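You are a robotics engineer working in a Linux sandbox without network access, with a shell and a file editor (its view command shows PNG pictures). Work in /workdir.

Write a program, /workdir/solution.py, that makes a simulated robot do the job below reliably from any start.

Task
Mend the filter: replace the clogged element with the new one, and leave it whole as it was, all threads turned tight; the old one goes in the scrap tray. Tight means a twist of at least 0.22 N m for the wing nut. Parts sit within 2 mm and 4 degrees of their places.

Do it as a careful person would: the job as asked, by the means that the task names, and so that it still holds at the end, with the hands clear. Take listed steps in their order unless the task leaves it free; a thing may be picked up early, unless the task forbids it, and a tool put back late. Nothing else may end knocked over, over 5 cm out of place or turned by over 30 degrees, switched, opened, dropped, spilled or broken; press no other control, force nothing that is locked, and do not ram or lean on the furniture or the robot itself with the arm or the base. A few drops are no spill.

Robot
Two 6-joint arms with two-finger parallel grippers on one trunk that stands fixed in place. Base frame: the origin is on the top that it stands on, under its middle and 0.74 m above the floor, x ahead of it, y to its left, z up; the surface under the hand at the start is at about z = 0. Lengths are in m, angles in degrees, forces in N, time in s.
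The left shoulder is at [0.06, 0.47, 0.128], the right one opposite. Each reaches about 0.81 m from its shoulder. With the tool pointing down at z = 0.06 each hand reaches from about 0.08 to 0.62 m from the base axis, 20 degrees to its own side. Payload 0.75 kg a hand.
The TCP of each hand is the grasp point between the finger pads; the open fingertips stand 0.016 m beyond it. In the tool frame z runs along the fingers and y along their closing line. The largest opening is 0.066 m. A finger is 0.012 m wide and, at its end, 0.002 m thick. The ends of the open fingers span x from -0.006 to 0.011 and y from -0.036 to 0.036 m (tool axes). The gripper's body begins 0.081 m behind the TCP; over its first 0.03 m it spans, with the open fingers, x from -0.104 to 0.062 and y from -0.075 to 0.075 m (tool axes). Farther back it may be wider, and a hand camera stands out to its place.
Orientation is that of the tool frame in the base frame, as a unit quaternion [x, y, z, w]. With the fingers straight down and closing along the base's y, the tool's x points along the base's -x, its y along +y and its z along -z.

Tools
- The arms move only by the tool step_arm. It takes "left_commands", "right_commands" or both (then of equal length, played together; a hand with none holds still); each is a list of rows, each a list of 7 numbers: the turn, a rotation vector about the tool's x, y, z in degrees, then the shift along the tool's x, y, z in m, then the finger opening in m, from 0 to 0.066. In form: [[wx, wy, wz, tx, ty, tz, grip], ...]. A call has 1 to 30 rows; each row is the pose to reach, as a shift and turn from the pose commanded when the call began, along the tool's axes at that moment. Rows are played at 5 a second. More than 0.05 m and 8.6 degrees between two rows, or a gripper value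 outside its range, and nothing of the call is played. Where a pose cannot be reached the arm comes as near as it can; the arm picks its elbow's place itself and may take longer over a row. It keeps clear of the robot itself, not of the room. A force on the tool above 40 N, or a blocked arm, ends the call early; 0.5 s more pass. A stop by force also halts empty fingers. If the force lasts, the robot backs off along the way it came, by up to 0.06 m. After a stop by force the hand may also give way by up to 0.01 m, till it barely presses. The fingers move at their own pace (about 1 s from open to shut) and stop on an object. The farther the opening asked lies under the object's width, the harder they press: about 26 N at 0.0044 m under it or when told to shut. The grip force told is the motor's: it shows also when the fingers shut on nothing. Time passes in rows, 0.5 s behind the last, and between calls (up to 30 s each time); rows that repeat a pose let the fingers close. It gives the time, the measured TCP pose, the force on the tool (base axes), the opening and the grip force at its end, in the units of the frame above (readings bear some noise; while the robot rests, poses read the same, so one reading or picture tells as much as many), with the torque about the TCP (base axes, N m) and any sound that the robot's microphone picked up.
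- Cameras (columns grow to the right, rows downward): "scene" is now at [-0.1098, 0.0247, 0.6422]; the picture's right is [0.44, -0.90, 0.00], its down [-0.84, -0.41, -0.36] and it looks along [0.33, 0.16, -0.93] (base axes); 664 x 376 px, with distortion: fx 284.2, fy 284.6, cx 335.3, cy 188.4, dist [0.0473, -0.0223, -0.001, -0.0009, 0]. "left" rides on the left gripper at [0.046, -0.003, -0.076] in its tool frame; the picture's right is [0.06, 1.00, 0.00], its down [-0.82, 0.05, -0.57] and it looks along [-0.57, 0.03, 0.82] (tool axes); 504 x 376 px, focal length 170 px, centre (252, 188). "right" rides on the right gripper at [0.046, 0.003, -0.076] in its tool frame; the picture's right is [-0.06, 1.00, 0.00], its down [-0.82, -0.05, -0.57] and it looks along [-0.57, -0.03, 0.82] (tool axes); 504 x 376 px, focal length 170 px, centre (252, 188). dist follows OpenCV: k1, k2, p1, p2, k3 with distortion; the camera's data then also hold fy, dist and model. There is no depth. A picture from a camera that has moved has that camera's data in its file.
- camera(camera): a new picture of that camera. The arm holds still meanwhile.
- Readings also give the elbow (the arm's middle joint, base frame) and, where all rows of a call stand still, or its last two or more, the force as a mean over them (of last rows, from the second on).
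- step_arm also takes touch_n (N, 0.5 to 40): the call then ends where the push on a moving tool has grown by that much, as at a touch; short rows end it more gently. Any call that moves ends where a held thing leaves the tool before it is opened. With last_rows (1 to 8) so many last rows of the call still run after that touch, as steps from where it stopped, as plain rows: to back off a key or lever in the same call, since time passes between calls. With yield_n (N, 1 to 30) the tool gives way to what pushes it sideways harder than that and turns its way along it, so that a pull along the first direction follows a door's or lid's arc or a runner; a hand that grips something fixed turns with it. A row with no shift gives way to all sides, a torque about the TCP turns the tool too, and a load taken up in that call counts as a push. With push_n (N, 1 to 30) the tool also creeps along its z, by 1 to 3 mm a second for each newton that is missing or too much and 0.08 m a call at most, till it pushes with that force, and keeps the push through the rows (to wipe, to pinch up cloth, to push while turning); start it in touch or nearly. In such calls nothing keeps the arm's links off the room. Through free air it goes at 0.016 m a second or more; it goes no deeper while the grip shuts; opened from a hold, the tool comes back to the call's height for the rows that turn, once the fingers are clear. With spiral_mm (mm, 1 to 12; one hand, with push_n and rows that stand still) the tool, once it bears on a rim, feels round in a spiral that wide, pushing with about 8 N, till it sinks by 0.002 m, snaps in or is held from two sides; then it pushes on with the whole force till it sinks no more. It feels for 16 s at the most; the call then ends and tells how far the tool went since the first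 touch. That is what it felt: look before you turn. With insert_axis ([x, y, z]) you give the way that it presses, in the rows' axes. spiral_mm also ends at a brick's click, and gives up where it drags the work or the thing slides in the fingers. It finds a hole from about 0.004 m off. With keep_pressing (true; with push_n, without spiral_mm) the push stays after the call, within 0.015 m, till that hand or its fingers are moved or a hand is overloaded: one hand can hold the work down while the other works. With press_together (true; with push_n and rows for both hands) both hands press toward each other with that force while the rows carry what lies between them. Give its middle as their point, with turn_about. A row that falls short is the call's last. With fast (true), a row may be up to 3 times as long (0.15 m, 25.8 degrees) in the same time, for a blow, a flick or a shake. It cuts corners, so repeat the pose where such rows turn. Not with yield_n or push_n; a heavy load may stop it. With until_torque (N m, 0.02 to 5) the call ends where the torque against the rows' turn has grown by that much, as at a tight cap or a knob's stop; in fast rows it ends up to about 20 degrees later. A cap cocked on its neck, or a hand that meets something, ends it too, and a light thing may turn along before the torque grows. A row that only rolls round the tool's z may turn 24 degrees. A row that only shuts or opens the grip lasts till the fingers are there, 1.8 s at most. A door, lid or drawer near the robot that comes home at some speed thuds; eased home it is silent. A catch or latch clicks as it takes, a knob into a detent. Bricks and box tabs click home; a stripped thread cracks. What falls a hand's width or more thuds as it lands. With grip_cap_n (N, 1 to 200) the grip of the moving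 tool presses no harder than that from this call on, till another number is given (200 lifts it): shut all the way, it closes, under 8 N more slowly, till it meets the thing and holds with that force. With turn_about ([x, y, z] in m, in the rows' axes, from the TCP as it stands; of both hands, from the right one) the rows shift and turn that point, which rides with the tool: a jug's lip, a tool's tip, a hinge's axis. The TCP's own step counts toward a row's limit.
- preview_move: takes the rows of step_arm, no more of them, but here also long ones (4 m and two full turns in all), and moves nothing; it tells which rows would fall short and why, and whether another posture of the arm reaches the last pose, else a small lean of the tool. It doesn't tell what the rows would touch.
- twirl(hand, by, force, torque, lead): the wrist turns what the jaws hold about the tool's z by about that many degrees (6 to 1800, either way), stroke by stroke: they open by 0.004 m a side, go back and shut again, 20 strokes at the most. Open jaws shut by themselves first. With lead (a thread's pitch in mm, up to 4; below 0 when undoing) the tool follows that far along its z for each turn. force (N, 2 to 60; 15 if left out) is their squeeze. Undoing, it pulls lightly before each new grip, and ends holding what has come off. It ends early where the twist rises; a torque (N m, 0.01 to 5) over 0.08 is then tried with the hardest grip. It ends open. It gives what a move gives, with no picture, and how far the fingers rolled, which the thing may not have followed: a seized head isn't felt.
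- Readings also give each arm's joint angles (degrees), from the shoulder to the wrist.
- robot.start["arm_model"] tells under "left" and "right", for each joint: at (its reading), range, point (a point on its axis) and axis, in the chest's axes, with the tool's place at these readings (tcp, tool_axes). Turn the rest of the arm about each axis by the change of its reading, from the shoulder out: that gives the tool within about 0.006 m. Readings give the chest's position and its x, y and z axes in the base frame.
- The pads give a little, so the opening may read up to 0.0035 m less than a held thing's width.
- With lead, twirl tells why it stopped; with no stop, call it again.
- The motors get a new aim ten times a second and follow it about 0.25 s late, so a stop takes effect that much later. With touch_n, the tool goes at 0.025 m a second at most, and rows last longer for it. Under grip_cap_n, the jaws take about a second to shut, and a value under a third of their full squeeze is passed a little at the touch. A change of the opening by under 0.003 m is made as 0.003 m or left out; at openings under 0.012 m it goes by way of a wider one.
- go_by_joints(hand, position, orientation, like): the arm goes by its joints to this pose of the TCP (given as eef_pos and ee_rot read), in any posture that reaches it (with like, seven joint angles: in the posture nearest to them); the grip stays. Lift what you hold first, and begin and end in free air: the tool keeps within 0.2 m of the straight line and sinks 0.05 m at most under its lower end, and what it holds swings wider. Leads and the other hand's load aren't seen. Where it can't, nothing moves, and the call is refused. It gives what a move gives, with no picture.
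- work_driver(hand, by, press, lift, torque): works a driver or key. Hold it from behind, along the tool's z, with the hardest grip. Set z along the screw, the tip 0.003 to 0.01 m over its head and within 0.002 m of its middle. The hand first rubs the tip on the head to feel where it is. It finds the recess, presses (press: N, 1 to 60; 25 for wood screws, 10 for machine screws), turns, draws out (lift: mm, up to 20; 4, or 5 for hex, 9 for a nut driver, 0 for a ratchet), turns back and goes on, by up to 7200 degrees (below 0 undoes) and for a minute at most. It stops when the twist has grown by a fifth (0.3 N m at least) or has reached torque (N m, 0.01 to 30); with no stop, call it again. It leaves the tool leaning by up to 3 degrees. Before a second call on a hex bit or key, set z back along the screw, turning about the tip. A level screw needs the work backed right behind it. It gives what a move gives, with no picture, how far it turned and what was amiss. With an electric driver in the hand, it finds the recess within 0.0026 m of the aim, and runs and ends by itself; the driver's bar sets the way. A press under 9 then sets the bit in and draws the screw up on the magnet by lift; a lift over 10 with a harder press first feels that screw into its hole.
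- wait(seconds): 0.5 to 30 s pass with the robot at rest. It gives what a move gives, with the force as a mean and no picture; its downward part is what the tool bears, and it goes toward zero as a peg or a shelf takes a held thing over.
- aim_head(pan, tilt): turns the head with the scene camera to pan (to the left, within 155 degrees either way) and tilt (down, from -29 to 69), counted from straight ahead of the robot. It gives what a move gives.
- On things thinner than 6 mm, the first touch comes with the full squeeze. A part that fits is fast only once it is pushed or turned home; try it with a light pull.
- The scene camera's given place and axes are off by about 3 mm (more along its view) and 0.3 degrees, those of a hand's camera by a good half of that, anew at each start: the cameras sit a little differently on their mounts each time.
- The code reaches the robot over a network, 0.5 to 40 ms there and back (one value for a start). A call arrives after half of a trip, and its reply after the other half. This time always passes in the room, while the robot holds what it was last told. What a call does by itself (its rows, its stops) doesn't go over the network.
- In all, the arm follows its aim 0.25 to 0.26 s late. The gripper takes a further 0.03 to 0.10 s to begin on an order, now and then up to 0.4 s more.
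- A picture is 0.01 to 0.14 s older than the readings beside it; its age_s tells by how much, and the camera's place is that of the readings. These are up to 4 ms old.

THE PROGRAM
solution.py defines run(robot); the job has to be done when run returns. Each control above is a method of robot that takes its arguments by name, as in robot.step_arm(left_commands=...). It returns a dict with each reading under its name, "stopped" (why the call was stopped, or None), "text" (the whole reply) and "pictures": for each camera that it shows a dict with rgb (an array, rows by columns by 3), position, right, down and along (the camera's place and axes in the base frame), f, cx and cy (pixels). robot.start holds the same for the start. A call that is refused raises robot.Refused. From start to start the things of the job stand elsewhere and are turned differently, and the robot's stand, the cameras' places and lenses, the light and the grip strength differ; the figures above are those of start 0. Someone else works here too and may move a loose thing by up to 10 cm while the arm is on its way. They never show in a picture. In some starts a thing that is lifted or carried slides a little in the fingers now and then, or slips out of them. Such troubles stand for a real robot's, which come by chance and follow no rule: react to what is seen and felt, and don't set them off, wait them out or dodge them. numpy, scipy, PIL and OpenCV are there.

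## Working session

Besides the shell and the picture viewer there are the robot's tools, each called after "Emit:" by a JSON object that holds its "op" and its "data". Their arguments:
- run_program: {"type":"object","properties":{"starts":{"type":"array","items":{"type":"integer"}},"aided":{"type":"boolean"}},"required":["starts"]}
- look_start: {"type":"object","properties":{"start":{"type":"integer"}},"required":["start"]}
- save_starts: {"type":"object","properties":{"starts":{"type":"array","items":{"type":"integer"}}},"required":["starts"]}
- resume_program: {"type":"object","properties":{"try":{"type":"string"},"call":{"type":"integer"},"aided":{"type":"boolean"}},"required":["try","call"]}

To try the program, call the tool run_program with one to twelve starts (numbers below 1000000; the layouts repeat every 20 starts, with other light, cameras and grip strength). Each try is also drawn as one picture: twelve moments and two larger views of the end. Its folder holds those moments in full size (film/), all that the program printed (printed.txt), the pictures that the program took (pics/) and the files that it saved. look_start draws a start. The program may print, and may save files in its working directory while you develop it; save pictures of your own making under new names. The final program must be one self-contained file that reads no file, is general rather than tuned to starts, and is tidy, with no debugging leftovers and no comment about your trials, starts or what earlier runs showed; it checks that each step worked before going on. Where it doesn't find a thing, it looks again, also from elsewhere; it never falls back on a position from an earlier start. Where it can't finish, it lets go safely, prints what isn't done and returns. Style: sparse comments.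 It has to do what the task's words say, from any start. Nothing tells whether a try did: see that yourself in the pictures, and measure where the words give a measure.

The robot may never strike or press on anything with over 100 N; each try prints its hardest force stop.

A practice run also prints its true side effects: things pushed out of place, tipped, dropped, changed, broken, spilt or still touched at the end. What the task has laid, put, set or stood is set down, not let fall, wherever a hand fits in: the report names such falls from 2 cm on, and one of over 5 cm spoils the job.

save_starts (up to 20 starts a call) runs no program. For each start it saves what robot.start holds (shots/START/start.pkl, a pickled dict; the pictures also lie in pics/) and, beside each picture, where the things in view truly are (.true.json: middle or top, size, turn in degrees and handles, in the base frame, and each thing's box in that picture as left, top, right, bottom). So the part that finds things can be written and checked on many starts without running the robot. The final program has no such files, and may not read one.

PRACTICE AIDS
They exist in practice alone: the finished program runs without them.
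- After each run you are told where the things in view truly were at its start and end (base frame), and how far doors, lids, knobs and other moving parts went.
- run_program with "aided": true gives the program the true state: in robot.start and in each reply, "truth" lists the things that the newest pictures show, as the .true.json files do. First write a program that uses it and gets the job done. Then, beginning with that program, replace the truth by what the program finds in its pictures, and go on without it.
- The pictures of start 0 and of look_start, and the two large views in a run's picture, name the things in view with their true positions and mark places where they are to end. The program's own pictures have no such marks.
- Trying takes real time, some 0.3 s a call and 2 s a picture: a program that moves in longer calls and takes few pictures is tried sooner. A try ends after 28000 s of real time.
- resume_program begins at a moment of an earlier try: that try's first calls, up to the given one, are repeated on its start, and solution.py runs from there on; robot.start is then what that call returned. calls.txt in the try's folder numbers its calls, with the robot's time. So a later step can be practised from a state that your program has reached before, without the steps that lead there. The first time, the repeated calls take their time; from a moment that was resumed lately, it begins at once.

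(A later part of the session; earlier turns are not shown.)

Emit:
{"op": "run_program", "data": {"starts": [1201,1204,1205,1206,1207,1211,1212,1214,1218,1220,1223,1229]}}

```text
start 1201: the program ran to its end; ended at 1845 s after 570 calls; force stops 0; side effects: none; picture: runs/059_start1201/film.png
truly, at the start (base frame, m): new element middle [0.196, -0.11, 0.028], turned 138.0 degrees; filter cover middle [0.36, -0.12, 0.067], turned -90.0 degrees; wing nut middle [0.36, -0.12, 0.116], turned -90.0 degrees; scrap tray top [0.363, 0.004, 0.004], turned 82.0 degrees; gauging probe middle [0.27, 0.37, 0.066], turned -90.0 degrees; probe slide middle [0.409, 0.432, 0.079], slid to 0.0 (shut 0.0, open 0.042); swing arm middle [0.423, 0.447, 0.08], turned to 80.0 degrees (shut 0.0, open 80.0); probe leaflet middle [0.619, 0.54, 0.133], turned -90.0 degrees; scrap tray middle [0.363, 0.004, 0.015], turned 82.0 degrees; filter leaflet middle [0.588, -0.115, 0.133], turned -100.0 degrees; copper test workpiece middle [0.36, 0.73, 0.008], turned -90.0 degrees
truly, at the end (base frame, m): filter cover middle [0.36, -0.121, 0.067], turned -90.0 degrees; wing nut middle [0.36, -0.12, 0.116], turned 106.0 degrees; clogged element middle [0.453, 0.166, 0.032], turned -152.0 degrees; scrap tray top [0.445, 0.178, 0.004], turned 24.0 degrees; gauging probe middle [0.27, 0.37, 0.066], turned -90.0 degrees; probe slide middle [0.409, 0.432, 0.079], slid to 0.0 (shut 0.0, open 0.042); swing arm middle [0.423, 0.447, 0.08], turned to 80.0 degrees (shut 0.0, open 80.0); copper test workpiece middle [0.36, 0.73, 0.008], turned -90.0 degrees; probe leaflet middle [0.619, 0.54, 0.133], turned -90.0 degrees
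truly, parts that move: probe slide slides from 0 (shut) to 42 (open) mm: 0 at the start, 0 to 0 on the way, 0 at the end; swing arm turns from 0 (shut) to 80 (open) degrees: 80 at the start, 80 to 80 on the way, 80 at the end

start 1204: the program ran to its end; ended at 501 s after 298 calls; force stops 0; side effects: none; picture: runs/059_start1204/film.png
truly, at the start (base frame, m): new element middle [0.249, 0.005, 0.028], turned 33.0 degrees; filter cover middle [0.31, -0.17, 0.067], turned -90.0 degrees; wing nut middle [0.31, -0.17, 0.116], turned -90.0 degrees; scrap tray top [0.359, -0.039, 0.004], turned -8.0 degrees; scrap tray middle [0.359, -0.039, 0.015], turned -8.0 degrees; filter leaflet middle [0.56, -0.039, 0.133], turned -95.0 degrees; gauging probe middle [0.22, 0.32, 0.066], turned -90.0 degrees; probe slide middle [0.359, 0.382, 0.079], slid to 0.0 (shut 0.0, open 0.042); swing arm middle [0.373, 0.397, 0.08], turned to 80.0 degrees (shut 0.0, open 80.0)
truly, at the end (base frame, m): new element middle [0.309, -0.17, 0.062], turned 17.0 degrees; filter cover middle [0.31, -0.169, 0.067], turned -90.0 degrees; wing nut middle [0.31, -0.17, 0.116], turned -71.0 degrees; clogged element middle [0.358, -0.037, 0.032], turned -35.0 degrees; scrap tray top [0.359, -0.039, 0.004], turned -8.0 degrees; swing arm middle [0.373, 0.397, 0.08], turned to 80.0 degrees (shut 0.0, open 80.0); probe slide middle [0.359, 0.382, 0.079], slid to 0.0 (shut 0.0, open 0.042); gauging probe middle [0.22, 0.32, 0.066], turned -90.0 degrees; probe leaflet middle [0.569, 0.49, 0.133], turned -90.0 degrees; copper test workpiece middle [0.31, 0.68, 0.008], turned -90.0 degrees
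truly, parts that move: probe slide slides from 0 (shut) to 42 (open) mm: 0 at the start, 0 to 0 on the way, 0 at the end; swing arm turns from 0 (shut) to 80 (open) degrees: 80 at the start, 80 to 80 on the way, 80 at the end

start 1205: the program ran to its end; ended at 498 s after 295 calls; force stops 0; side effects: none; picture: runs/059_start1205/film.png
truly, at the start (base frame, m): new element middle [0.234, -0.131, 0.028], turned -164.0 degrees; filter cover middle [0.36, -0.17, 0.067], turned -90.0 degrees; wing nut middle [0.36, -0.17, 0.116], turned -90.0 degrees; scrap tray top [0.35, 0.139, 0.004], turned -55.0 degrees; scrap tray middle [0.35, 0.139, 0.015], turned -55.0 degrees; filter leaflet middle [0.585, -0.243, 0.133], turned -78.0 degrees; gauging probe middle [0.27, 0.32, 0.066], turned -90.0 degrees; probe slide middle [0.409, 0.382, 0.079], slid to 0.0 (shut 0.0, open 0.042); swing arm middle [0.423, 0.397, 0.08], turned to 80.0 degrees (shut 0.0, open 80.0)
truly, at the end (base frame, m): new element middle [0.36, -0.17, 0.062], turned -165.0 degrees; filter cover middle [0.36, -0.169, 0.067], turned -87.0 degrees; wing nut middle [0.36, -0.17, 0.116], turned -72.0 degrees; clogged element middle [0.349, 0.134, 0.032], turned -61.0 degrees; scrap tray top [0.35, 0.139, 0.004], turned -55.0 degrees; gauging probe middle [0.27, 0.32, 0.066], turned -90.0 degrees; probe slide middle [0.409, 0.382, 0.079], slid to 0.0 (shut 0.0, open 0.042); swing arm middle [0.423, 0.397, 0.08], turned to 80.0 degrees (shut 0.0, open 80.0); copper test workpiece middle [0.36, 0.68, 0.008], turned -90.0 degrees; probe leaflet middle [0.619, 0.49, 0.133], turned -90.0 degrees; filter leaflet middle [0.585, -0.243, 0.133], turned -78.0 degrees; scrap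 tray middle [0.35, 0.139, 0.015], turned -55.0 degrees
truly, parts that move: probe slide slides from 0 (shut) to 42 (open) mm: 0 at the start, 0 to 0 on the way, 0 at the end; swing arm turns from 0 (shut) to 80 (open) degrees: 80 at the start, 80 to 80 on the way, 80 at the end

start 1206: the program ran to its end; ended at 514 s after 301 calls; force stops 0; side effects: none; picture: runs/059_start1206/film.png
truly, at the start (base frame, m): new element middle [0.317, -0.024, 0.028], turned 140.0 degrees; filter cover middle [0.31, -0.12, 0.067], turned -90.0 degrees; wing nut middle [0.31, -0.12, 0.116], turned -90.0 degrees; scrap tray top [0.215, 0.08, 0.004], turned -178.0 degrees; scrap tray middle [0.215, 0.08, 0.015], turned -178.0 degrees; filter leaflet middle [0.527, -0.251, 0.133], turned -87.0 degrees; gauging probe middle [0.22, 0.37, 0.066], turned -90.0 degrees; probe slide middle [0.359, 0.432, 0.079], slid to 0.0 (shut 0.0, open 0.042); swing arm middle [0.373, 0.447, 0.08], turned to 80.0 degrees (shut 0.0, open 80.0)
truly, at the end (base frame, m): new element middle [0.309, -0.12, 0.062], turned 110.0 degrees; filter cover middle [0.31, -0.121, 0.067], turned -90.0 degrees; wing nut middle [0.31, -0.12, 0.116], turned -75.0 degrees; clogged element middle [0.213, 0.08, 0.032], turned -120.0 degrees; scrap tray top [0.215, 0.08, 0.004], turned -178.0 degrees; probe slide middle [0.359, 0.432, 0.079], slid to 0.0 (shut 0.0, open 0.042); swing arm middle [0.373, 0.447, 0.08], turned to 80.0 degrees (shut 0.0, open 80.0); gauging probe middle [0.22, 0.37, 0.066], turned -90.0 degrees; probe leaflet middle [0.569, 0.54, 0.133], turned -90.0 degrees; copper test workpiece middle [0.31, 0.73, 0.008], turned -90.0 degrees; filter leaflet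 middle [0.527, -0.251, 0.133], turned -87.0 degrees
truly, parts that move: probe slide slides from 0 (shut) to 42 (open) mm: 0 at the start, 0 to 0 on the way, 0 at the end; swing arm turns from 0 (shut) to 80 (open) degrees: 80 at the start, 80 to 80 on the way, 80 at the end

start 1207: the program ran to its end; ended at 517 s after 308 calls; force stops 0; side effects: none; picture: runs/059_start1207/film.png
truly, at the start (base frame, m): new element middle [0.273, 0.015, 0.028], turned -136.0 degrees; filter cover middle [0.31, -0.17, 0.067], turned -90.0 degrees; wing nut middle [0.31, -0.17, 0.116], turned -90.0 degrees; scrap tray top [0.296, 0.136, 0.004], turned -107.0 degrees; scrap tray middle [0.296, 0.136, 0.015], turned -107.0 degrees; filter leaflet middle [0.506, -0.226, 0.133], turned -80.0 degrees; gauging probe middle [0.22, 0.32, 0.066], turned -90.0 degrees; probe slide middle [0.359, 0.382, 0.079], slid to 0.0 (shut 0.0, open 0.042); swing arm middle [0.373, 0.397, 0.08], turned to 80.0 degrees (shut 0.0, open 80.0)
truly, at the end (base frame, m): new element middle [0.31, -0.17, 0.062], turned -138.0 degrees; filter cover middle [0.31, -0.17, 0.067], turned -45.0 degrees; wing nut middle [0.31, -0.17, 0.116], turned -72.0 degrees; clogged element middle [0.295, 0.138, 0.032], turned -92.0 degrees; scrap tray top [0.296, 0.136, 0.004], turned -107.0 degrees; swing arm middle [0.373, 0.397, 0.08], turned to 80.0 degrees (shut 0.0, open 80.0); probe slide middle [0.359, 0.382, 0.079], slid to 0.0 (shut 0.0, open 0.042); gauging probe middle [0.22, 0.32, 0.066], turned -90.0 degrees; probe leaflet middle [0.569, 0.49, 0.133], turned -90.0 degrees; copper test workpiece middle [0.31, 0.68, 0.008], turned -90.0 degrees; filter leaflet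 middle [0.506, -0.226, 0.133], turned -80.0 degrees; scrap tray middle [0.296, 0.136, 0.015], turned -107.0 degrees
truly, parts that move: probe slide slides from 0 (shut) to 42 (open) mm: 0 at the start, 0 to 0 on the way, 0 at the end; swing arm turns from 0 (shut) to 80 (open) degrees: 80 at the start, 80 to 80 on the way, 80 at the end

start 1211: the program ran to its end; ended at 526 s after 312 calls; force stops 0; side effects: none; picture: runs/059_start1211/film.png
truly, at the start (base frame, m): new element middle [0.358, 0.023, 0.028], turned 34.0 degrees; filter cover middle [0.36, -0.12, 0.067], turned -90.0 degrees; wing nut middle [0.36, -0.12, 0.116], turned -90.0 degrees; scrap tray top [0.163, 0.007, 0.004], turned -69.0 degrees; scrap tray middle [0.163, 0.007, 0.015], turned -69.0 degrees; filter leaflet middle [0.6, -0.082, 0.133], turned -85.0 degrees; gauging probe middle [0.27, 0.37, 0.066], turned -90.0 degrees
truly, at the end (base frame, m): new element middle [0.359, -0.12, 0.062], turned 48.0 degrees; filter cover middle [0.361, -0.12, 0.067], turned -92.0 degrees; wing nut middle [0.36, -0.12, 0.116], turned -73.0 degrees; clogged element middle [0.162, 0.008, 0.032], turned -90.0 degrees; gauging probe middle [0.27, 0.37, 0.066], turned -90.0 degrees; probe slide middle [0.409, 0.432, 0.079], slid to 0.0 (shut 0.0, open 0.042); swing arm middle [0.423, 0.447, 0.08], turned to 80.0 degrees (shut 0.0, open 80.0); copper test workpiece middle [0.36, 0.73, 0.008], turned -90.0 degrees; probe leaflet middle [0.619, 0.54, 0.133], turned -90.0 degrees
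truly, parts that move: probe slide slides from 0 (shut) to 42 (open) mm: 0 at the start, 0 to 0 on the way, 0 at the end; swing arm turns from 0 (shut) to 80 (open) degrees: 80 at the start, 80 to 80 on the way, 80 at the end

start 1212: the program ran to its end; ended at 531 s after 308 calls; force stops 0; side effects: none; picture: runs/059_start1212/film.png
truly, at the start (base frame, m): new element middle [0.14, -0.243, 0.028], turned 174.0 degrees; filter cover middle [0.26, -0.22, 0.067], turned -90.0 degrees; wing nut middle [0.26, -0.22, 0.116], turned -90.0 degrees; scrap tray top [0.39, 0.008, 0.004], turned -82.0 degrees; probe leaflet middle [0.519, 0.44, 0.133], turned -90.0 degrees; filter leaflet middle [0.441, -0.345, 0.133], turned -92.0 degrees; swing arm middle [0.323, 0.347, 0.08], turned to 80.0 degrees (shut 0.0, open 80.0); probe slide middle [0.309, 0.332, 0.079], slid to 0.0 (shut 0.0, open 0.042); copper test workpiece middle [0.26, 0.63, 0.008], turned -90.0 degrees; gauging probe middle [0.17, 0.27, 0.066], turned -90.0 degrees
truly, at the end (base frame, m): filter cover middle [0.26, -0.22, 0.067], turned -90.0 degrees; wing nut middle [0.26, -0.22, 0.116], turned -74.0 degrees; clogged element middle [0.387, 0.011, 0.032], turned -76.0 degrees; scrap tray top [0.39, 0.008, 0.004], turned -82.0 degrees; swing arm middle [0.323, 0.347, 0.08], turned to 80.0 degrees (shut 0.0, open 80.0); probe slide middle [0.309, 0.332, 0.079], slid to 0.0 (shut 0.0, open 0.042); filter leaflet middle [0.441, -0.345, 0.133], turned -92.0 degrees; gauging probe middle [0.17, 0.27, 0.066], turned -90.0 degrees; probe leaflet middle [0.519, 0.44, 0.133], turned -90.0 degrees; copper test workpiece middle [0.26, 0.63, 0.008], turned -90.0 degrees
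truly, parts that move: swing arm turns from 0 (shut) to 80 (open) degrees: 80 at the start, 80 to 80 on the way, 80 at the end; probe slide slides from 0 (shut) to 42 (open) mm: 0 at the start, 0 to 0 on the way, 0 at the end

start 1214: the program ran to its end; ended at 529 s after 306 calls; force stops 0; side effects: none; picture: runs/059_start1214/film.png
truly, at the start (base frame, m): new element middle [0.178, -0.023, 0.028], turned 67.0 degrees; filter cover middle [0.31, -0.12, 0.067], turned -90.0 degrees; wing nut middle [0.31, -0.12, 0.116], turned -90.0 degrees; scrap tray top [0.43, 0.111, 0.004], turned -106.0 degrees; scrap tray middle [0.43, 0.111, 0.015], turned -106.0 degrees; filter leaflet middle [0.554, -0.216, 0.133], turned -94.0 degrees; gauging probe middle [0.22, 0.37, 0.066], turned -90.0 degrees; probe slide middle [0.359, 0.432, 0.079], slid to 0.0 (shut 0.0, open 0.042); swing arm middle [0.373, 0.447, 0.08], turned to 80.0 degrees (shut 0.0, open 80.0)
truly, at the end (base frame, m): new element middle [0.31, -0.12, 0.062], turned 67.0 degrees; filter cover middle [0.31, -0.12, 0.067], turned -90.0 degrees; wing nut middle [0.31, -0.12, 0.116], turned -78.0 degrees; clogged element middle [0.424, 0.107, 0.032], turned -66.0 degrees; scrap tray top [0.43, 0.111, 0.004], turned -106.0 degrees; probe slide middle [0.359, 0.432, 0.079], slid to 0.0 (shut 0.0, open 0.042); swing arm middle [0.373, 0.447, 0.08], turned to 80.0 degrees (shut 0.0, open 80.0); gauging probe middle [0.22, 0.37, 0.066], turned -90.0 degrees; probe leaflet middle [0.569, 0.54, 0.133], turned -90.0 degrees; copper test workpiece middle [0.31, 0.73, 0.008], turned -90.0 degrees; filter leaflet middle [0.554, -0.216, 0.133], turned -94.0 degrees
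truly, parts that move: probe slide slides from 0 (shut) to 42 (open) mm: 0 at the start, 0 to 0 on the way, 0 at the end; swing arm turns from 0 (shut) to 80 (open) degrees: 80 at the start, 80 to 80 on the way, 80 at the end

start 1218: the program ran to its end; ended at 534 s after 307 calls; force stops 0; side effects: none; picture: runs/059_start1218/film.png
truly, at the start (base frame, m): new element middle [0.369, -0.005, 0.028], turned 35.0 degrees; filter cover middle [0.36, -0.12, 0.067], turned -90.0 degrees; wing nut middle [0.36, -0.12, 0.116], turned -90.0 degrees; scrap tray top [0.248, 0.133, 0.004], turned -62.0 degrees; scrap tray middle [0.248, 0.133, 0.015], turned -62.0 degrees; filter leaflet middle [0.59, -0.21, 0.133], turned -88.0 degrees; gauging probe middle [0.27, 0.37, 0.066], turned -90.0 degrees; probe slide middle [0.409, 0.432, 0.079], slid to 0.0 (shut 0.0, open 0.042); swing arm middle [0.423, 0.447, 0.08], turned to 80.0 degrees (shut 0.0, open 80.0)
truly, at the end (base frame, m): new element middle [0.36, -0.12, 0.062], turned 36.0 degrees; filter cover middle [0.361, -0.12, 0.067], turned -90.0 degrees; wing nut middle [0.36, -0.12, 0.116], turned 101.0 degrees; clogged element middle [0.249, 0.134, 0.032], turned -45.0 degrees; scrap tray top [0.248, 0.133, 0.004], turned -62.0 degrees; gauging probe middle [0.27, 0.37, 0.066], turned -90.0 degrees; probe slide middle [0.409, 0.432, 0.079], slid to 0.0 (shut 0.0, open 0.042); swing arm middle [0.423, 0.447, 0.08], turned to 80.0 degrees (shut 0.0, open 80.0); copper test workpiece middle [0.36, 0.73, 0.008], turned -90.0 degrees; probe leaflet middle [0.619, 0.54, 0.133], turned -90.0 degrees; scrap tray middle [0.248, 0.133, 0.015], turned -62.0 degrees
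truly, parts that move: probe slide slides from 0 (shut) to 42 (open) mm: 0 at the start, 0 to 0 on the way, 0 at the end; swing arm turns from 0 (shut) to 80 (open) degrees: 80 at the start, 80 to 80 on the way, 80 at the end

start 1220: the program ran to its end; ended at 521 s after 312 calls; force stops 0; side effects: none; picture: runs/059_start1220/film.png
truly, at the start (base frame, m): new element middle [0.288, 0.066, 0.028], turned -68.0 degrees; filter cover middle [0.31, -0.07, 0.067], turned -90.0 degrees; wing nut middle [0.31, -0.07, 0.116], turned -90.0 degrees; scrap tray top [0.217, 0.201, 0.004], turned -66.0 degrees; scrap tray middle [0.217, 0.201, 0.015], turned -66.0 degrees; gauging probe middle [0.22, 0.42, 0.066], turned -90.0 degrees; filter leaflet middle [0.512, -0.035, 0.133], turned -96.0 degrees; probe slide middle [0.359, 0.482, 0.079], slid to 0.0 (shut 0.0, open 0.042); swing arm middle [0.373, 0.497, 0.08], turned to 80.0 degrees (shut 0.0, open 80.0)
truly, at the end (base frame, m): new element middle [0.31, -0.07, 0.062], turned -68.0 degrees; filter cover middle [0.311, -0.07, 0.067], turned -90.0 degrees; wing nut middle [0.31, -0.07, 0.116], turned -79.0 degrees; clogged element middle [0.217, 0.203, 0.032], turned -45.0 degrees; scrap tray top [0.217, 0.201, 0.004], turned -66.0 degrees; gauging probe middle [0.22, 0.42, 0.066], turned -90.0 degrees; probe slide middle [0.359, 0.482, 0.079], slid to 0.0 (shut 0.0, open 0.042); swing arm middle [0.373, 0.497, 0.08], turned to 80.0 degrees (shut 0.0, open 80.0); probe leaflet middle [0.569, 0.59, 0.133], turned -90.0 degrees; scrap tray middle [0.217, 0.201, 0.015], turned -66.0 degrees; copper test workpiece middle [0.31, 0.78, 0.008], turned -90.0 degrees
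truly, parts that move: probe slide slides from 0 (shut) to 42 (open) mm: 0 at the start, 0 to 0 on the way, 0 at the end; swing arm turns from 0 (shut) to 80 (open) degrees: 80 at the start, 80 to 80 on the way, 80 at the end

start 1223: the program ran to its end; ended at 514 s after 300 calls; force stops 0; side effects: none; picture: runs/059_start1223/film.png
truly, at the start (base frame, m): new element middle [0.404, 0.043, 0.028], turned 153.0 degrees; filter cover middle [0.36, -0.12, 0.067], turned -90.0 degrees; wing nut middle [0.36, -0.12, 0.116], turned -90.0 degrees; scrap tray top [0.218, 0.115, 0.004], turned -50.0 degrees; scrap tray middle [0.218, 0.115, 0.015], turned -50.0 degrees; filter leaflet middle [0.586, -0.069, 0.133], turned -90.0 degrees; gauging probe middle [0.27, 0.37, 0.066], turned -90.0 degrees; probe slide middle [0.409, 0.432, 0.079], slid to 0.0 (shut 0.0, open 0.042); swing arm middle [0.423, 0.447, 0.08], turned to 80.0 degrees (shut 0.0, open 80.0)
truly, at the end (base frame, m): new element middle [0.36, -0.12, 0.062], turned 153.0 degrees; filter cover middle [0.361, -0.12, 0.067], turned -90.0 degrees; wing nut middle [0.36, -0.12, 0.116], turned -72.0 degrees; clogged element middle [0.216, 0.116, 0.032], turned -32.0 degrees; scrap tray top [0.218, 0.115, 0.004], turned -50.0 degrees; gauging probe middle [0.27, 0.37, 0.066], turned -90.0 degrees; probe slide middle [0.409, 0.432, 0.079], slid to 0.0 (shut 0.0, open 0.042); swing arm middle [0.423, 0.447, 0.08], turned to 80.0 degrees (shut 0.0, open 80.0); copper test workpiece middle [0.36, 0.73, 0.008], turned -90.0 degrees; probe leaflet middle [0.619, 0.54, 0.133], turned -90.0 degrees
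truly, parts that move: probe slide slides from 0 (shut) to 42 (open) mm: 0 at the start, 0 to 0 on the way, 0 at the end; swing arm turns from 0 (shut) to 80 (open) degrees: 80 at the start, 80 to 80 on the way, 80 at the end

start 1229: the program ran to its end; ended at 546 s after 322 calls; force stops 0; side effects: none; picture: runs/059_start1229/film.png
truly, at the start (base frame, m): new element middle [0.223, 0.072, 0.028], turned 132.0 degrees; filter cover middle [0.36, -0.12, 0.067], turned -90.0 degrees; wing nut middle [0.36, -0.12, 0.116], turned -90.0 degrees; scrap tray top [0.383, 0.057, 0.004], turned -173.0 degrees; scrap tray middle [0.383, 0.057, 0.015], turned -173.0 degrees; filter leaflet middle [0.599, -0.151, 0.133], turned -94.0 degrees; gauging probe middle [0.27, 0.37, 0.066], turned -90.0 degrees; probe slide middle [0.409, 0.432, 0.079], slid to 0.0 (shut 0.0, open 0.042); swing arm middle [0.423, 0.447, 0.08], turned to 80.0 degrees (shut 0.0, open 80.0)
truly, at the end (base frame, m): new element middle [0.36, -0.12, 0.062], turned 148.0 degrees; filter cover middle [0.36, -0.119, 0.067], turned -90.0 degrees; wing nut middle [0.36, -0.12, 0.116], turned -76.0 degrees; clogged element middle [0.384, 0.055, 0.032], turned -90.0 degrees; scrap tray top [0.383, 0.057, 0.004], turned -173.0 degrees; gauging probe middle [0.27, 0.37, 0.066], turned -90.0 degrees; probe slide middle [0.409, 0.432, 0.079], slid to 0.0 (shut 0.0, open 0.042); swing arm middle [0.423, 0.447, 0.08], turned to 80.0 degrees (shut 0.0, open 80.0); copper test workpiece middle [0.36, 0.73, 0.008], turned -90.0 degrees; probe leaflet middle [0.619, 0.54, 0.133], turned -90.0 degrees
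truly, parts that move: probe slide slides from 0 (shut) to 42 (open) mm: 0 at the start, 0 to 0 on the way, 0 at the end; swing arm turns from 0 (shut) to 80 (open) degrees: 80 at the start, 80 to 80 on the way, 80 at the end
```

```bash
cd /workdir && cp final_052.py solution.py; ./rep 059; for d in runs/059_*; do echo "$(basename $d): $(grep -E 'stroke [0-9]+ (True|False)' $d/out.txt | awk '{printf "%s/%.1f ", substr($4,1,1), $5}') | $(grep proof $d/out.txt | sed -E 's/.*proof ([-0-9]+)\.[0-9]* \[.* ([-0-9.]+) *\] .*/\1:\2/' | tr '\n' ' ')"; done
```

```text
== 059_start1201 mount 0.83 [ cal 3.9 pulls -0 12  twist 0.24 0.01 0.73] 0.12 [570] The filter is mended a
[83] Trouble: the wing nut slipped out of the fingers.
[122] sound: heard thud
[123] Trouble: the collar slipped out of the fingers.
[255] Trouble: the wing nut isn't where it was.
[268] Trouble: the wing nut isn't where it was.
[281] Trouble: the wing nut isn't where it was.
[300] Trouble: the right hand doesn't get to its place.
[331] Trouble: the right hand doesn't get to its place.
[352] sound: heard thud
[353] Trouble: the wing nut slipped out of the fingers.
[375] Trouble: the right hand doesn't get to its place.
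[407] Trouble: the right hand doesn't get to its place.
== 059_start1204 mount 0.953  cal 5.72 pulls 0 15  twist 0.09 0.25 0.67] 0.125 [298] The filter is mended a
== 059_start1205 mount 0.896  cal 4.941 pulls -0 -0 -0 0 11  twist -0.18  0.28  0.81] 0.16 [295] The filter is mended a
== 059_start1206 mount 0.838  cal 4.302 pulls -0 -0 0 13  twist -0.09 -0.04  0.72] 0.12 [301] The filter is mended a
== 059_start1207 mount 0.878  cal 3.796 pulls -0 0 0 15  twist 0.22 0.01 0.76] 0.135 [308] The filter is mended a
[114] Trouble: the collar slipped out of the fingers.
== 059_start1211 mount 0.863  cal 5.32 pulls 0 14  twist 0.   0.08 0.67] 0.1 [312] The filter is mended a
[113] Trouble: the collar slipped out of the fingers.
== 059_start1212 mount 0.835  cal 4.047 pulls 0 0 0 0 14  twist -0.11  0.14  0.73] 0.16 [308] The filter is mended a
[221] spiral [ 0.43 -1.8 113.76] [0.03, 0.14, 0.03]
== 059_start1214 mount 0.838  cal 5.066 pulls 0 0 -0 14  twist -0.12  0.01  0.9 ] 0.15 [306] The filter is mended a
== 059_start1218 mount 0.878  cal 3.647 pulls 0 -0 0 -0 14  twist 0.21 0.2  0.9 ] 0.15 [307] The filter is mended a
== 059_start1220 mount 0.835  cal 4.829 pulls 0 0 0 12  twist  0.13 -0.01  0.92] 0.12 [312] The filter is mended a
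== 059_start1223 mount 0.823  cal 4.84 pulls 0 -0 -0 0 11  twist 0.11 0.12 0.69] 0.13 [300] The filter is mended a
== 059_start1229 mount 0.909  cal 3.517 pulls -0 0 14  twist  0.2  -0.05  0.77] 0.13 [322] The filter is mended a
059_start1201: F/109.1 F/108.3 T/107.1 T/106.9 T/106.8 T/105.8 T/105.8 T/105.2 T/104.3 T/104.5 T/104.9  | -27:0.34 -25:0.51 -22:0.49 -21:0.63 -19:0.66 -17:0.73 
059_start1204: F/108.5 F/107.7 F/107.6 T/107.1 T/106.5 T/105.5 T/105.2 T/104.4 T/103.5 T/104.0 T/104.6  | -36:0.42 -34:0.63 -32:0.63 -30:0.67 
059_start1205: F/111.6 F/110.6 F/109.3 F/108.6 T/107.4 T/106.7 T/106.2 T/106.2 T/105.9 T/105.5 T/106.5  | -30:0.33 -28:0.45 -26:0.63 -24:0.61 -23:0.73 -21:0.73 -20:0.81 
059_start1206: F/109.9 F/108.9 F/109.1 F/108.2 T/106.9 T/106.3 T/106.4 T/105.6 T/105.7 T/104.9 T/105.3  | -27:0.3 -25:0.49 -23:0.65 -22:0.71 -20:0.72 
059_start1207: F/109.7 F/109.0 F/109.6 F/108.8 F/108.0 T/107.5 T/105.5 T/105.0 T/104.3 T/104.9  | 132:0.33 134:0.41 136:0.44 137:0.47 139:0.52 141:0.55 142:0.58 144:0.61 146:0.61 147:0.69 148:0.73 150:0.76 
059_start1211: F/109.8 F/108.8 F/109.0 F/108.3 T/106.6 T/106.9 T/106.0 T/105.7 T/105.6 T/105.0  | 131:0.35 133:0.39 135:0.39 138:0.51 139:0.52 141:0.61 143:0.59 145:0.66 147:0.69 148:0.67 
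059_start1212: F/110.8 F/110.1 F/109.9 F/109.2 F/108.6 F/107.5 T/107.2 T/106.8 T/106.7 T/106.0 T/105.8  | -35:0.57 -33:0.52 -32:0.58 -30:0.61 -29:0.67 -27:0.72 -26:0.73 
059_start1214: F/109.5 F/108.7 F/108.9 F/107.8 T/106.1 T/106.7 T/105.2 T/105.5 T/105.8 T/104.7 T/105.2  | -12:0.24 -10:0.33 -8:0.57 -7:0.76 -6:0.88 -5:0.9 
059_start1218: F/110.8 F/110.1 F/107.9 T/107.4 T/107.3 T/107.1 T/107.2 T/107.0 T/105.9 T/105.8 T/105.8  | -40:0.39 -38:0.49 -36:0.56 -35:0.58 -33:0.61 -31:0.65 -29:0.71 -27:0.65 -26:0.75 -24:0.83 -22:0.9 
059_start1220: F/110.7 F/109.9 F/109.2 F/108.4 F/108.5 F/107.7 T/105.6 T/106.5 T/105.6 T/105.6 T/105.7  | -32:0.27 -30:0.43 -28:0.62 -26:0.61 -24:0.77 -23:0.58 -21:0.78 -19:0.59 -17:0.57 -16:0.57 -14:0.58 -12:0.57 -10:0.55 -9:0.62 -7:0.84 -6:0.86 -5:0.92 
059_start1223: F/110.6 F/109.9 F/109.2 F/108.5 T/107.0 T/106.9 T/106.5 T/105.9 T/105.8 T/105.5  | 130:0.32 132:0.43 134:0.55 136:0.55 138:0.67 141:0.64 143:0.69 
059_start1229: F/110.6 F/110.0 F/110.0 F/109.2 F/109.0 F/108.5 T/106.8 T/106.4 T/106.7 T/106.5  | 135:0.16 137:0.38 139:0.46 141:0.5 142:0.53 144:0.61 146:0.63 148:0.66 150:0.63 151:0.65 153:0.72 154:0.77 
```

View /workdir/runs/059_start1201/film.png

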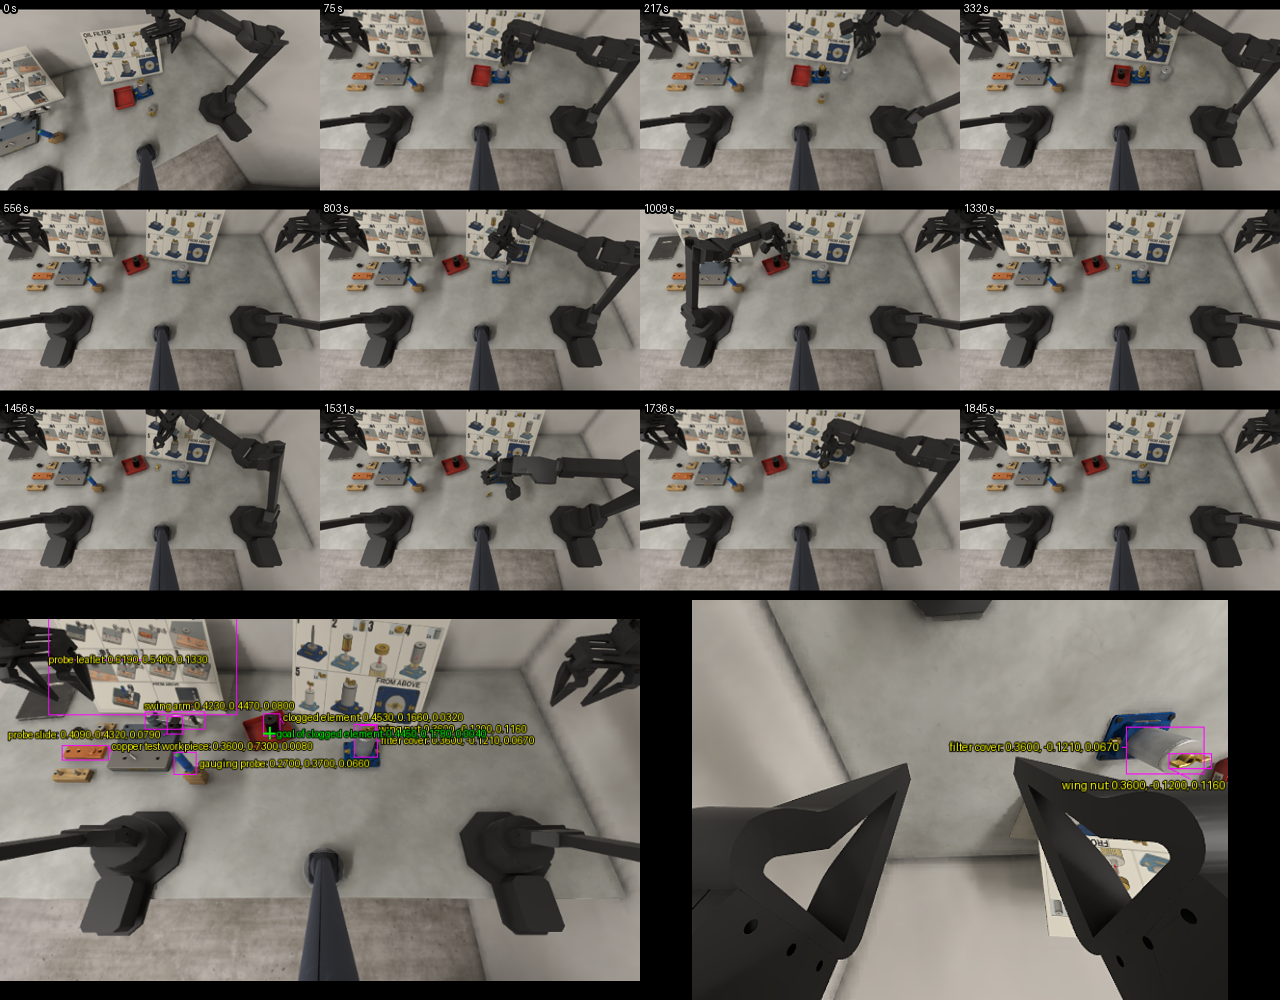

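```bash
cd /workdir && W=190 ./o 059_start1201 "survey|Trouble|seen|search|closed|park|draw|tray|stop|==|sound|on rod" | sed -n '/^\[83\]/,/^\[420\]/p' | grep -v "as much as" | head -150
```

```text
[83] Trouble: the wing nut slipped out of the fingers.
[83] == 01t 134.1 170.177
[88] on rod wing nut 0.07 0.03 [ -0.03 -1.11 105.24 0.02 -0.01 84. ]
[90] on rod wing nut 0.08 0.04 [ 0.81 -0.86 106.27 0.03 -0.02 168. ]
[92] search wing nut [None, None]
[94] search wing nut [None, None]
[96] search wing nut [None, None]
[98] search wing nut [None, None]
[100] search wing nut [(0.501, 0.405, (0.0), ([434.93, -37.39, 13.1 , 95.02, 95.97, 46.72])), None]
[100] == 02 182.4 243.92
[102] on rod cover 0.89 0.81 [-0.49 -0.17 28.03 -0.13 0.2 0. ]
[104] closed cover 0.055 0.056 [ 0.13 -0.1 68.74]
[106] == 03 205.4 266.56
[107] survey scrap tray (0.819, ([-0.17, -0.01, 0.15]))
[107] survey new element (0.721, ([ 0.36, -0.09, -0.05]))
[107] survey wing nut None
[107] park cover [ 0.36 -0.26 0. ] -270.0 0.0 0.061
[113] == 04 216.7 283.119
[115] on rod collar 0.86 0.65 [-0.32 -1.21 92.52 0.02 -0.02 -0. ]
[118] closed collar 0.033 0.033 [-1.14 0.63 16.38]
[120] == 05 228.9 299.203
[121] survey scrap tray (0.819, ([-0.2 , 0.08, 0.17]))
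[121] survey new element (0.711, ([ 0.3 , -0.06, -0.05]))
[121] survey wing nut None
[121] survey cover (0.726, ([-1.23, 1.83, 0.28]))
[121] park collar [ 0.24 -0.22 0. ] -240.001 -0.0 -0.412
[122] stop: row 13 : the held thing left the tool; the commanded pose is now the measured one
[122] sound: heard thud
[123] Trouble: the collar slipped out of the fingers.
[123] == 06t 233.6 306.926
[128] search collar [(0.815, 0.758, (0.0), ([ 238.94, -221.07, -0.43, 0.13, 0.53, -0. ])), None]
[128] == 07 241.4 316.185
[129] survey scrap tray (0.819, ([-0.21, 0.12, 0.19]))
[129] survey new element (0.705, ([ 0.46, -0.19, -0.03]))
[129] survey wing nut None
[129] survey cover None
[129] survey collar None
[131] on rod clogged element 0.62 0.75 [-0.74 -0.31 32.61 0.15 -0.28 -0. ]
[133] closed clogged element 0.04 0.04 [-1.76 1.49 51.33]
[135] == 08 255.7 334.704
[136] survey scrap tray (0.819, ([-0.05, -0. , 0.17]))
[136] survey new element (0.707, ([ 0.26, -0.13, -0.05]))
[136] survey wing nut None
[136] survey cover (0.734, ([-1.45, 1.74, 0.36]))
[136] survey collar None
[139] tray (0.718, 0.878, ([-3.72, -0.06, -4.2 , 0.09, -0.06, -0.12]))
[144] == 09 268.8 355.099
[145] survey scrap tray None
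[145] survey new element (0.720, ([ 0.29, -0.14, -0. ]))
[145] survey wing nut None
[145] survey cover None
[145] survey collar None
[145] survey clogged element None
[147] seen new element 0.71 0.67 [1.45 0. 0. ] [ 197.82 -110.81 -0.15 0.13 0.11 0. ]
[149] seen new element 0.75 0.51 [-0.05 -0.26 0. ] [ 197.87 -111.05 0.06 0.19 -0.1 -0. ]
[151] closed new element 0.04 0.039 [ 0.71 0.45 50.78]
[152] == 10 281.8 372.06
[163] on rod new element 0.82 0.77 [-0.09 -0.06 34.86 0.26 -0.02 -0. ]
[164] == 11 302.6 399.784
[165] survey scrap tray (0.812, ([-0.22, -0.06, 0.27]))
[165] survey wing nut None
[165] survey cover (0.738, ([-1.51, 1.82, 0.4 ]))
[165] survey collar None
[165] survey clogged element (0.863, ([-2.51, -0.32, -0.19]))
[167] seen collar 0.83 0.81 [0.16 0.67 0. ] [ 239.13 -220.42 -0.83 -0.07 0.25 -0. ]
[169] seen collar 0.8 0.73 [-0.49 -0.29 0. ] [ 238.56 -220.68 -0.94 0.22 1.16 -0. ]
[171] closed collar 0.033 0.033 [ 0.97 -0.05 16.76]
[172] == 12 314.9 416.316
[182] on rod collar 0.83 0.73 [-0.59 0.16 89.85 0.03 0.01 0. ]
[183] == 13 331.5 439.47
[184] survey scrap tray (0.810, ([-0.18, 0.06, 0.31]))
[184] survey wing nut None
[184] survey cover (0.734, ([-1.35, 2.01, 0.39]))
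[184] survey clogged element (0.866, ([-2.66, -0.35, -0.16]))
[186] seen cover 0.76 0.56 [-0.15 1.26 0. ] [ 362.23 -260.46 -1.25 0.12 -0.08 0. ]
[188] seen cover 0.77 0.68 [ 0.79 -0.17 0. ] [ 362.78 -260.64 -0.29 0.11 0.27 0. ]
[193] closed cover 0.055 0.056 [-0.15 0.79 66.8 ]
[194] == 14 346.9 459.593
[203] on rod cover 0.91 0.81 [-0.98 0.03 28.4 -0.11 0.3 0. ]
[204] == 15 365.0 482.171
[205] survey scrap tray (0.811, ([-0.17, 0.12, 0.26]))
[205] survey wing nut None
[205] survey clogged element (0.867, ([-2.65, -0.36, -0.18]))
[207] seen wing nut 0.39 0.49 [-2.33 0.8 0. ] [430.58 -36.03 9.49 63.13 73.16 57.22]
[209] seen wing nut 0.37 0.41 [-1.21 -1.39 0. ] [429.37 -37.3 9.11 60.16 70.93 56.62]
[215] draw wing nut 0.021 [35. 60.62 0. ] [438.37 -38.57 20.5 -61.16 148.49 11.05]
[219] == 16 438.7 600.896
[221] search wing nut [None, None]
[223] search wing nut [(0.624, 0.712, (0.0), ([483.13, 38.51, 8.59, 82.08, 35.84, 18.36])), None]
[223] == 17 450.1 622.616
[224] survey scrap tray (0.808, ([61.86, 83.33, -0.32]))
[224] survey clogged element (0.861, ([56.85, 85.98, -3.91]))
[224] survey wing nut None
[226] seen wing nut 0.58 0.57 [1.75 2.14 0. ] [485.07 40.79 8.76 82.37 38.54 13.74]
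[228] seen wing nut 0.38 0.44 [0.19 0.99 0. ] [484.72 41.39 8.24 86.59 31.59 27.44]
[232] draw wing nut 0.022 [ 0. 70. 0.] [483.96 31.94 20.3 -27.86 142.35 31.28]
[236] == 18 549.2 849.698
[238] search wing nut [(0.478, 0.673, (0.0), ([488.2 , 109.99, 19.89, 57.5 , -75.23, 58.51])), None]
[240] search wing nut [(0.681, 0.741, (0.0), ([488.2 , 106.62, 8.11, 87.1 , 13.54, 16.56])), None]
[240] == 19 563.6 883.657
[241] survey scrap tray (0.771, ([23.15, 90.52, 0.2 ]))
[241] survey clogged element (0.814, ([38.03, 73.57, 0.56]))
[241] survey wing nut None
[253] seen wing nut 0.41 0.35 [4.55 5.47 0. ] [492.59 109.88 13.65 124.38 27.67 14.34]
[255] Trouble: the wing nut isn't where it was.
[255] == 20t 587.0 1007.446
[259] search wing nut [(0.597, 0.722, (0.0), ([489.98, 107.93, 19.93, 47.62, -79.75, 50.01])), None]
[262] search wing nut [(0.708, 0.661, (0.0), ([488.17, 106.22, 8.03, 89.83, -0.42, 28.94])), None]
[262] == 21 677.8 1067.479
[263] survey scrap tray (0.785, ([-0.59, -1.29, 0.04]))
[263] survey clogged element (0.809, ([ 1.09, 0.22, -0.11]))
[263] survey wing nut None
[266] seen wing nut 0.45 0.33 [4.93 5.21 0. ] [493.03 109.38 13.62 124.53 22.83 14.18]
[268] Trouble: the wing nut isn't where it was.
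[268] == 22t 704.2 1169.725
[272] search wing nut [(0.587, 0.713, (0.0), ([490.98, 105.41, 20.02, 35.69, -84.71, 34.87])), None]
[275] search wing nut [(0.704, 0.726, (0.0), ([489.5 , 108.12, 7.7 , 90.74, 2.2 , 24.97])), None]
[275] == 23 784.9 1222.389
[276] survey scrap tray (0.785, ([-0.05, -1.06, 0.16]))
[276] survey clogged element (0.809, ([ 1.05, 0.27, -0.11]))
[276] survey wing nut None
[279] seen wing nut 0.42 0.38 [2.01 3.85 0. ] [ 494.75 102.34 19.62 -176.45 -31.57 2.19]
[281] Trouble: the wing nut isn't where it was.
[281] == 24t 808.5 1325.352
[285] search wing nut [(0.512, 0.745, (0.0), ([492.59, 111.88, 8.49, 89.47, 9.26, 13.25])), None]
[288] search wing nut [(0.689, 0.812, (0.0), ([490.2 , 108.17, 7.4 , 88.51, -5. , 24.09])), None]
[288] == 25 885.6 1368.075
[289] survey scrap tray (0.784, ([-1.59, -1.71, 0.1 ]))
[289] survey clogged element (0.810, ([ 0.96, 0.15, -0.07]))
[289] survey wing nut None
[291] seen wing nut 0.5 0.42 [0.43 1.07 0. ] [488.56 108.57 9.09 89.96 16.02 22.45]
[293] seen wing nut 0.55 0.61 [-4.69 -0.82 0. ] [484.67 108.07 9.49 89.64 11.67 18.98]
[300] Trouble: the right hand doesn't get to its place.
[300] == 26t 975.3 1493.513
[304] survey scrap tray (0.781, ([-1.4 , -2.11, -0.05]))
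[304] survey clogged element (0.801, ([ 0.92, -0.09, -0.11]))
[304] survey wing nut None
[308] seen wing nut 0.57 0.58 [6.18 4.83 0. ] [490.26 112.66 9.23 90.76 4.98 31.44]
[310] seen wing nut 0.63 0.66 [1.04 1.08 0. ] [492.38 114.13 8.63 88.46 13.73 12.17]
[310] == 27 985.8 1527.162
[311] survey scrap tray None
[311] survey clogged element None
[311] survey wing nut None
[315] seen wing nut 0.58 0.6 [-0.64 -3.8 0. ] [490.6 109.91 8.44 88.28 17.19 19.71]
[317] seen wing nut 0.62 0.6 [-6.01 -5.38 0. ] [484. 104.24 8.87 87.75 17.62 25.19]
[331] Trouble: the right hand doesn't get to its place.
[331] == 28t 1079.2 1619.26
[335] survey scrap tray (0.780, ([-3.54, -2.12, -0.12]))
[335] survey clogged element (0.787, ([-1.24, -1.01, -0.07]))
[335] survey wing nut None
```

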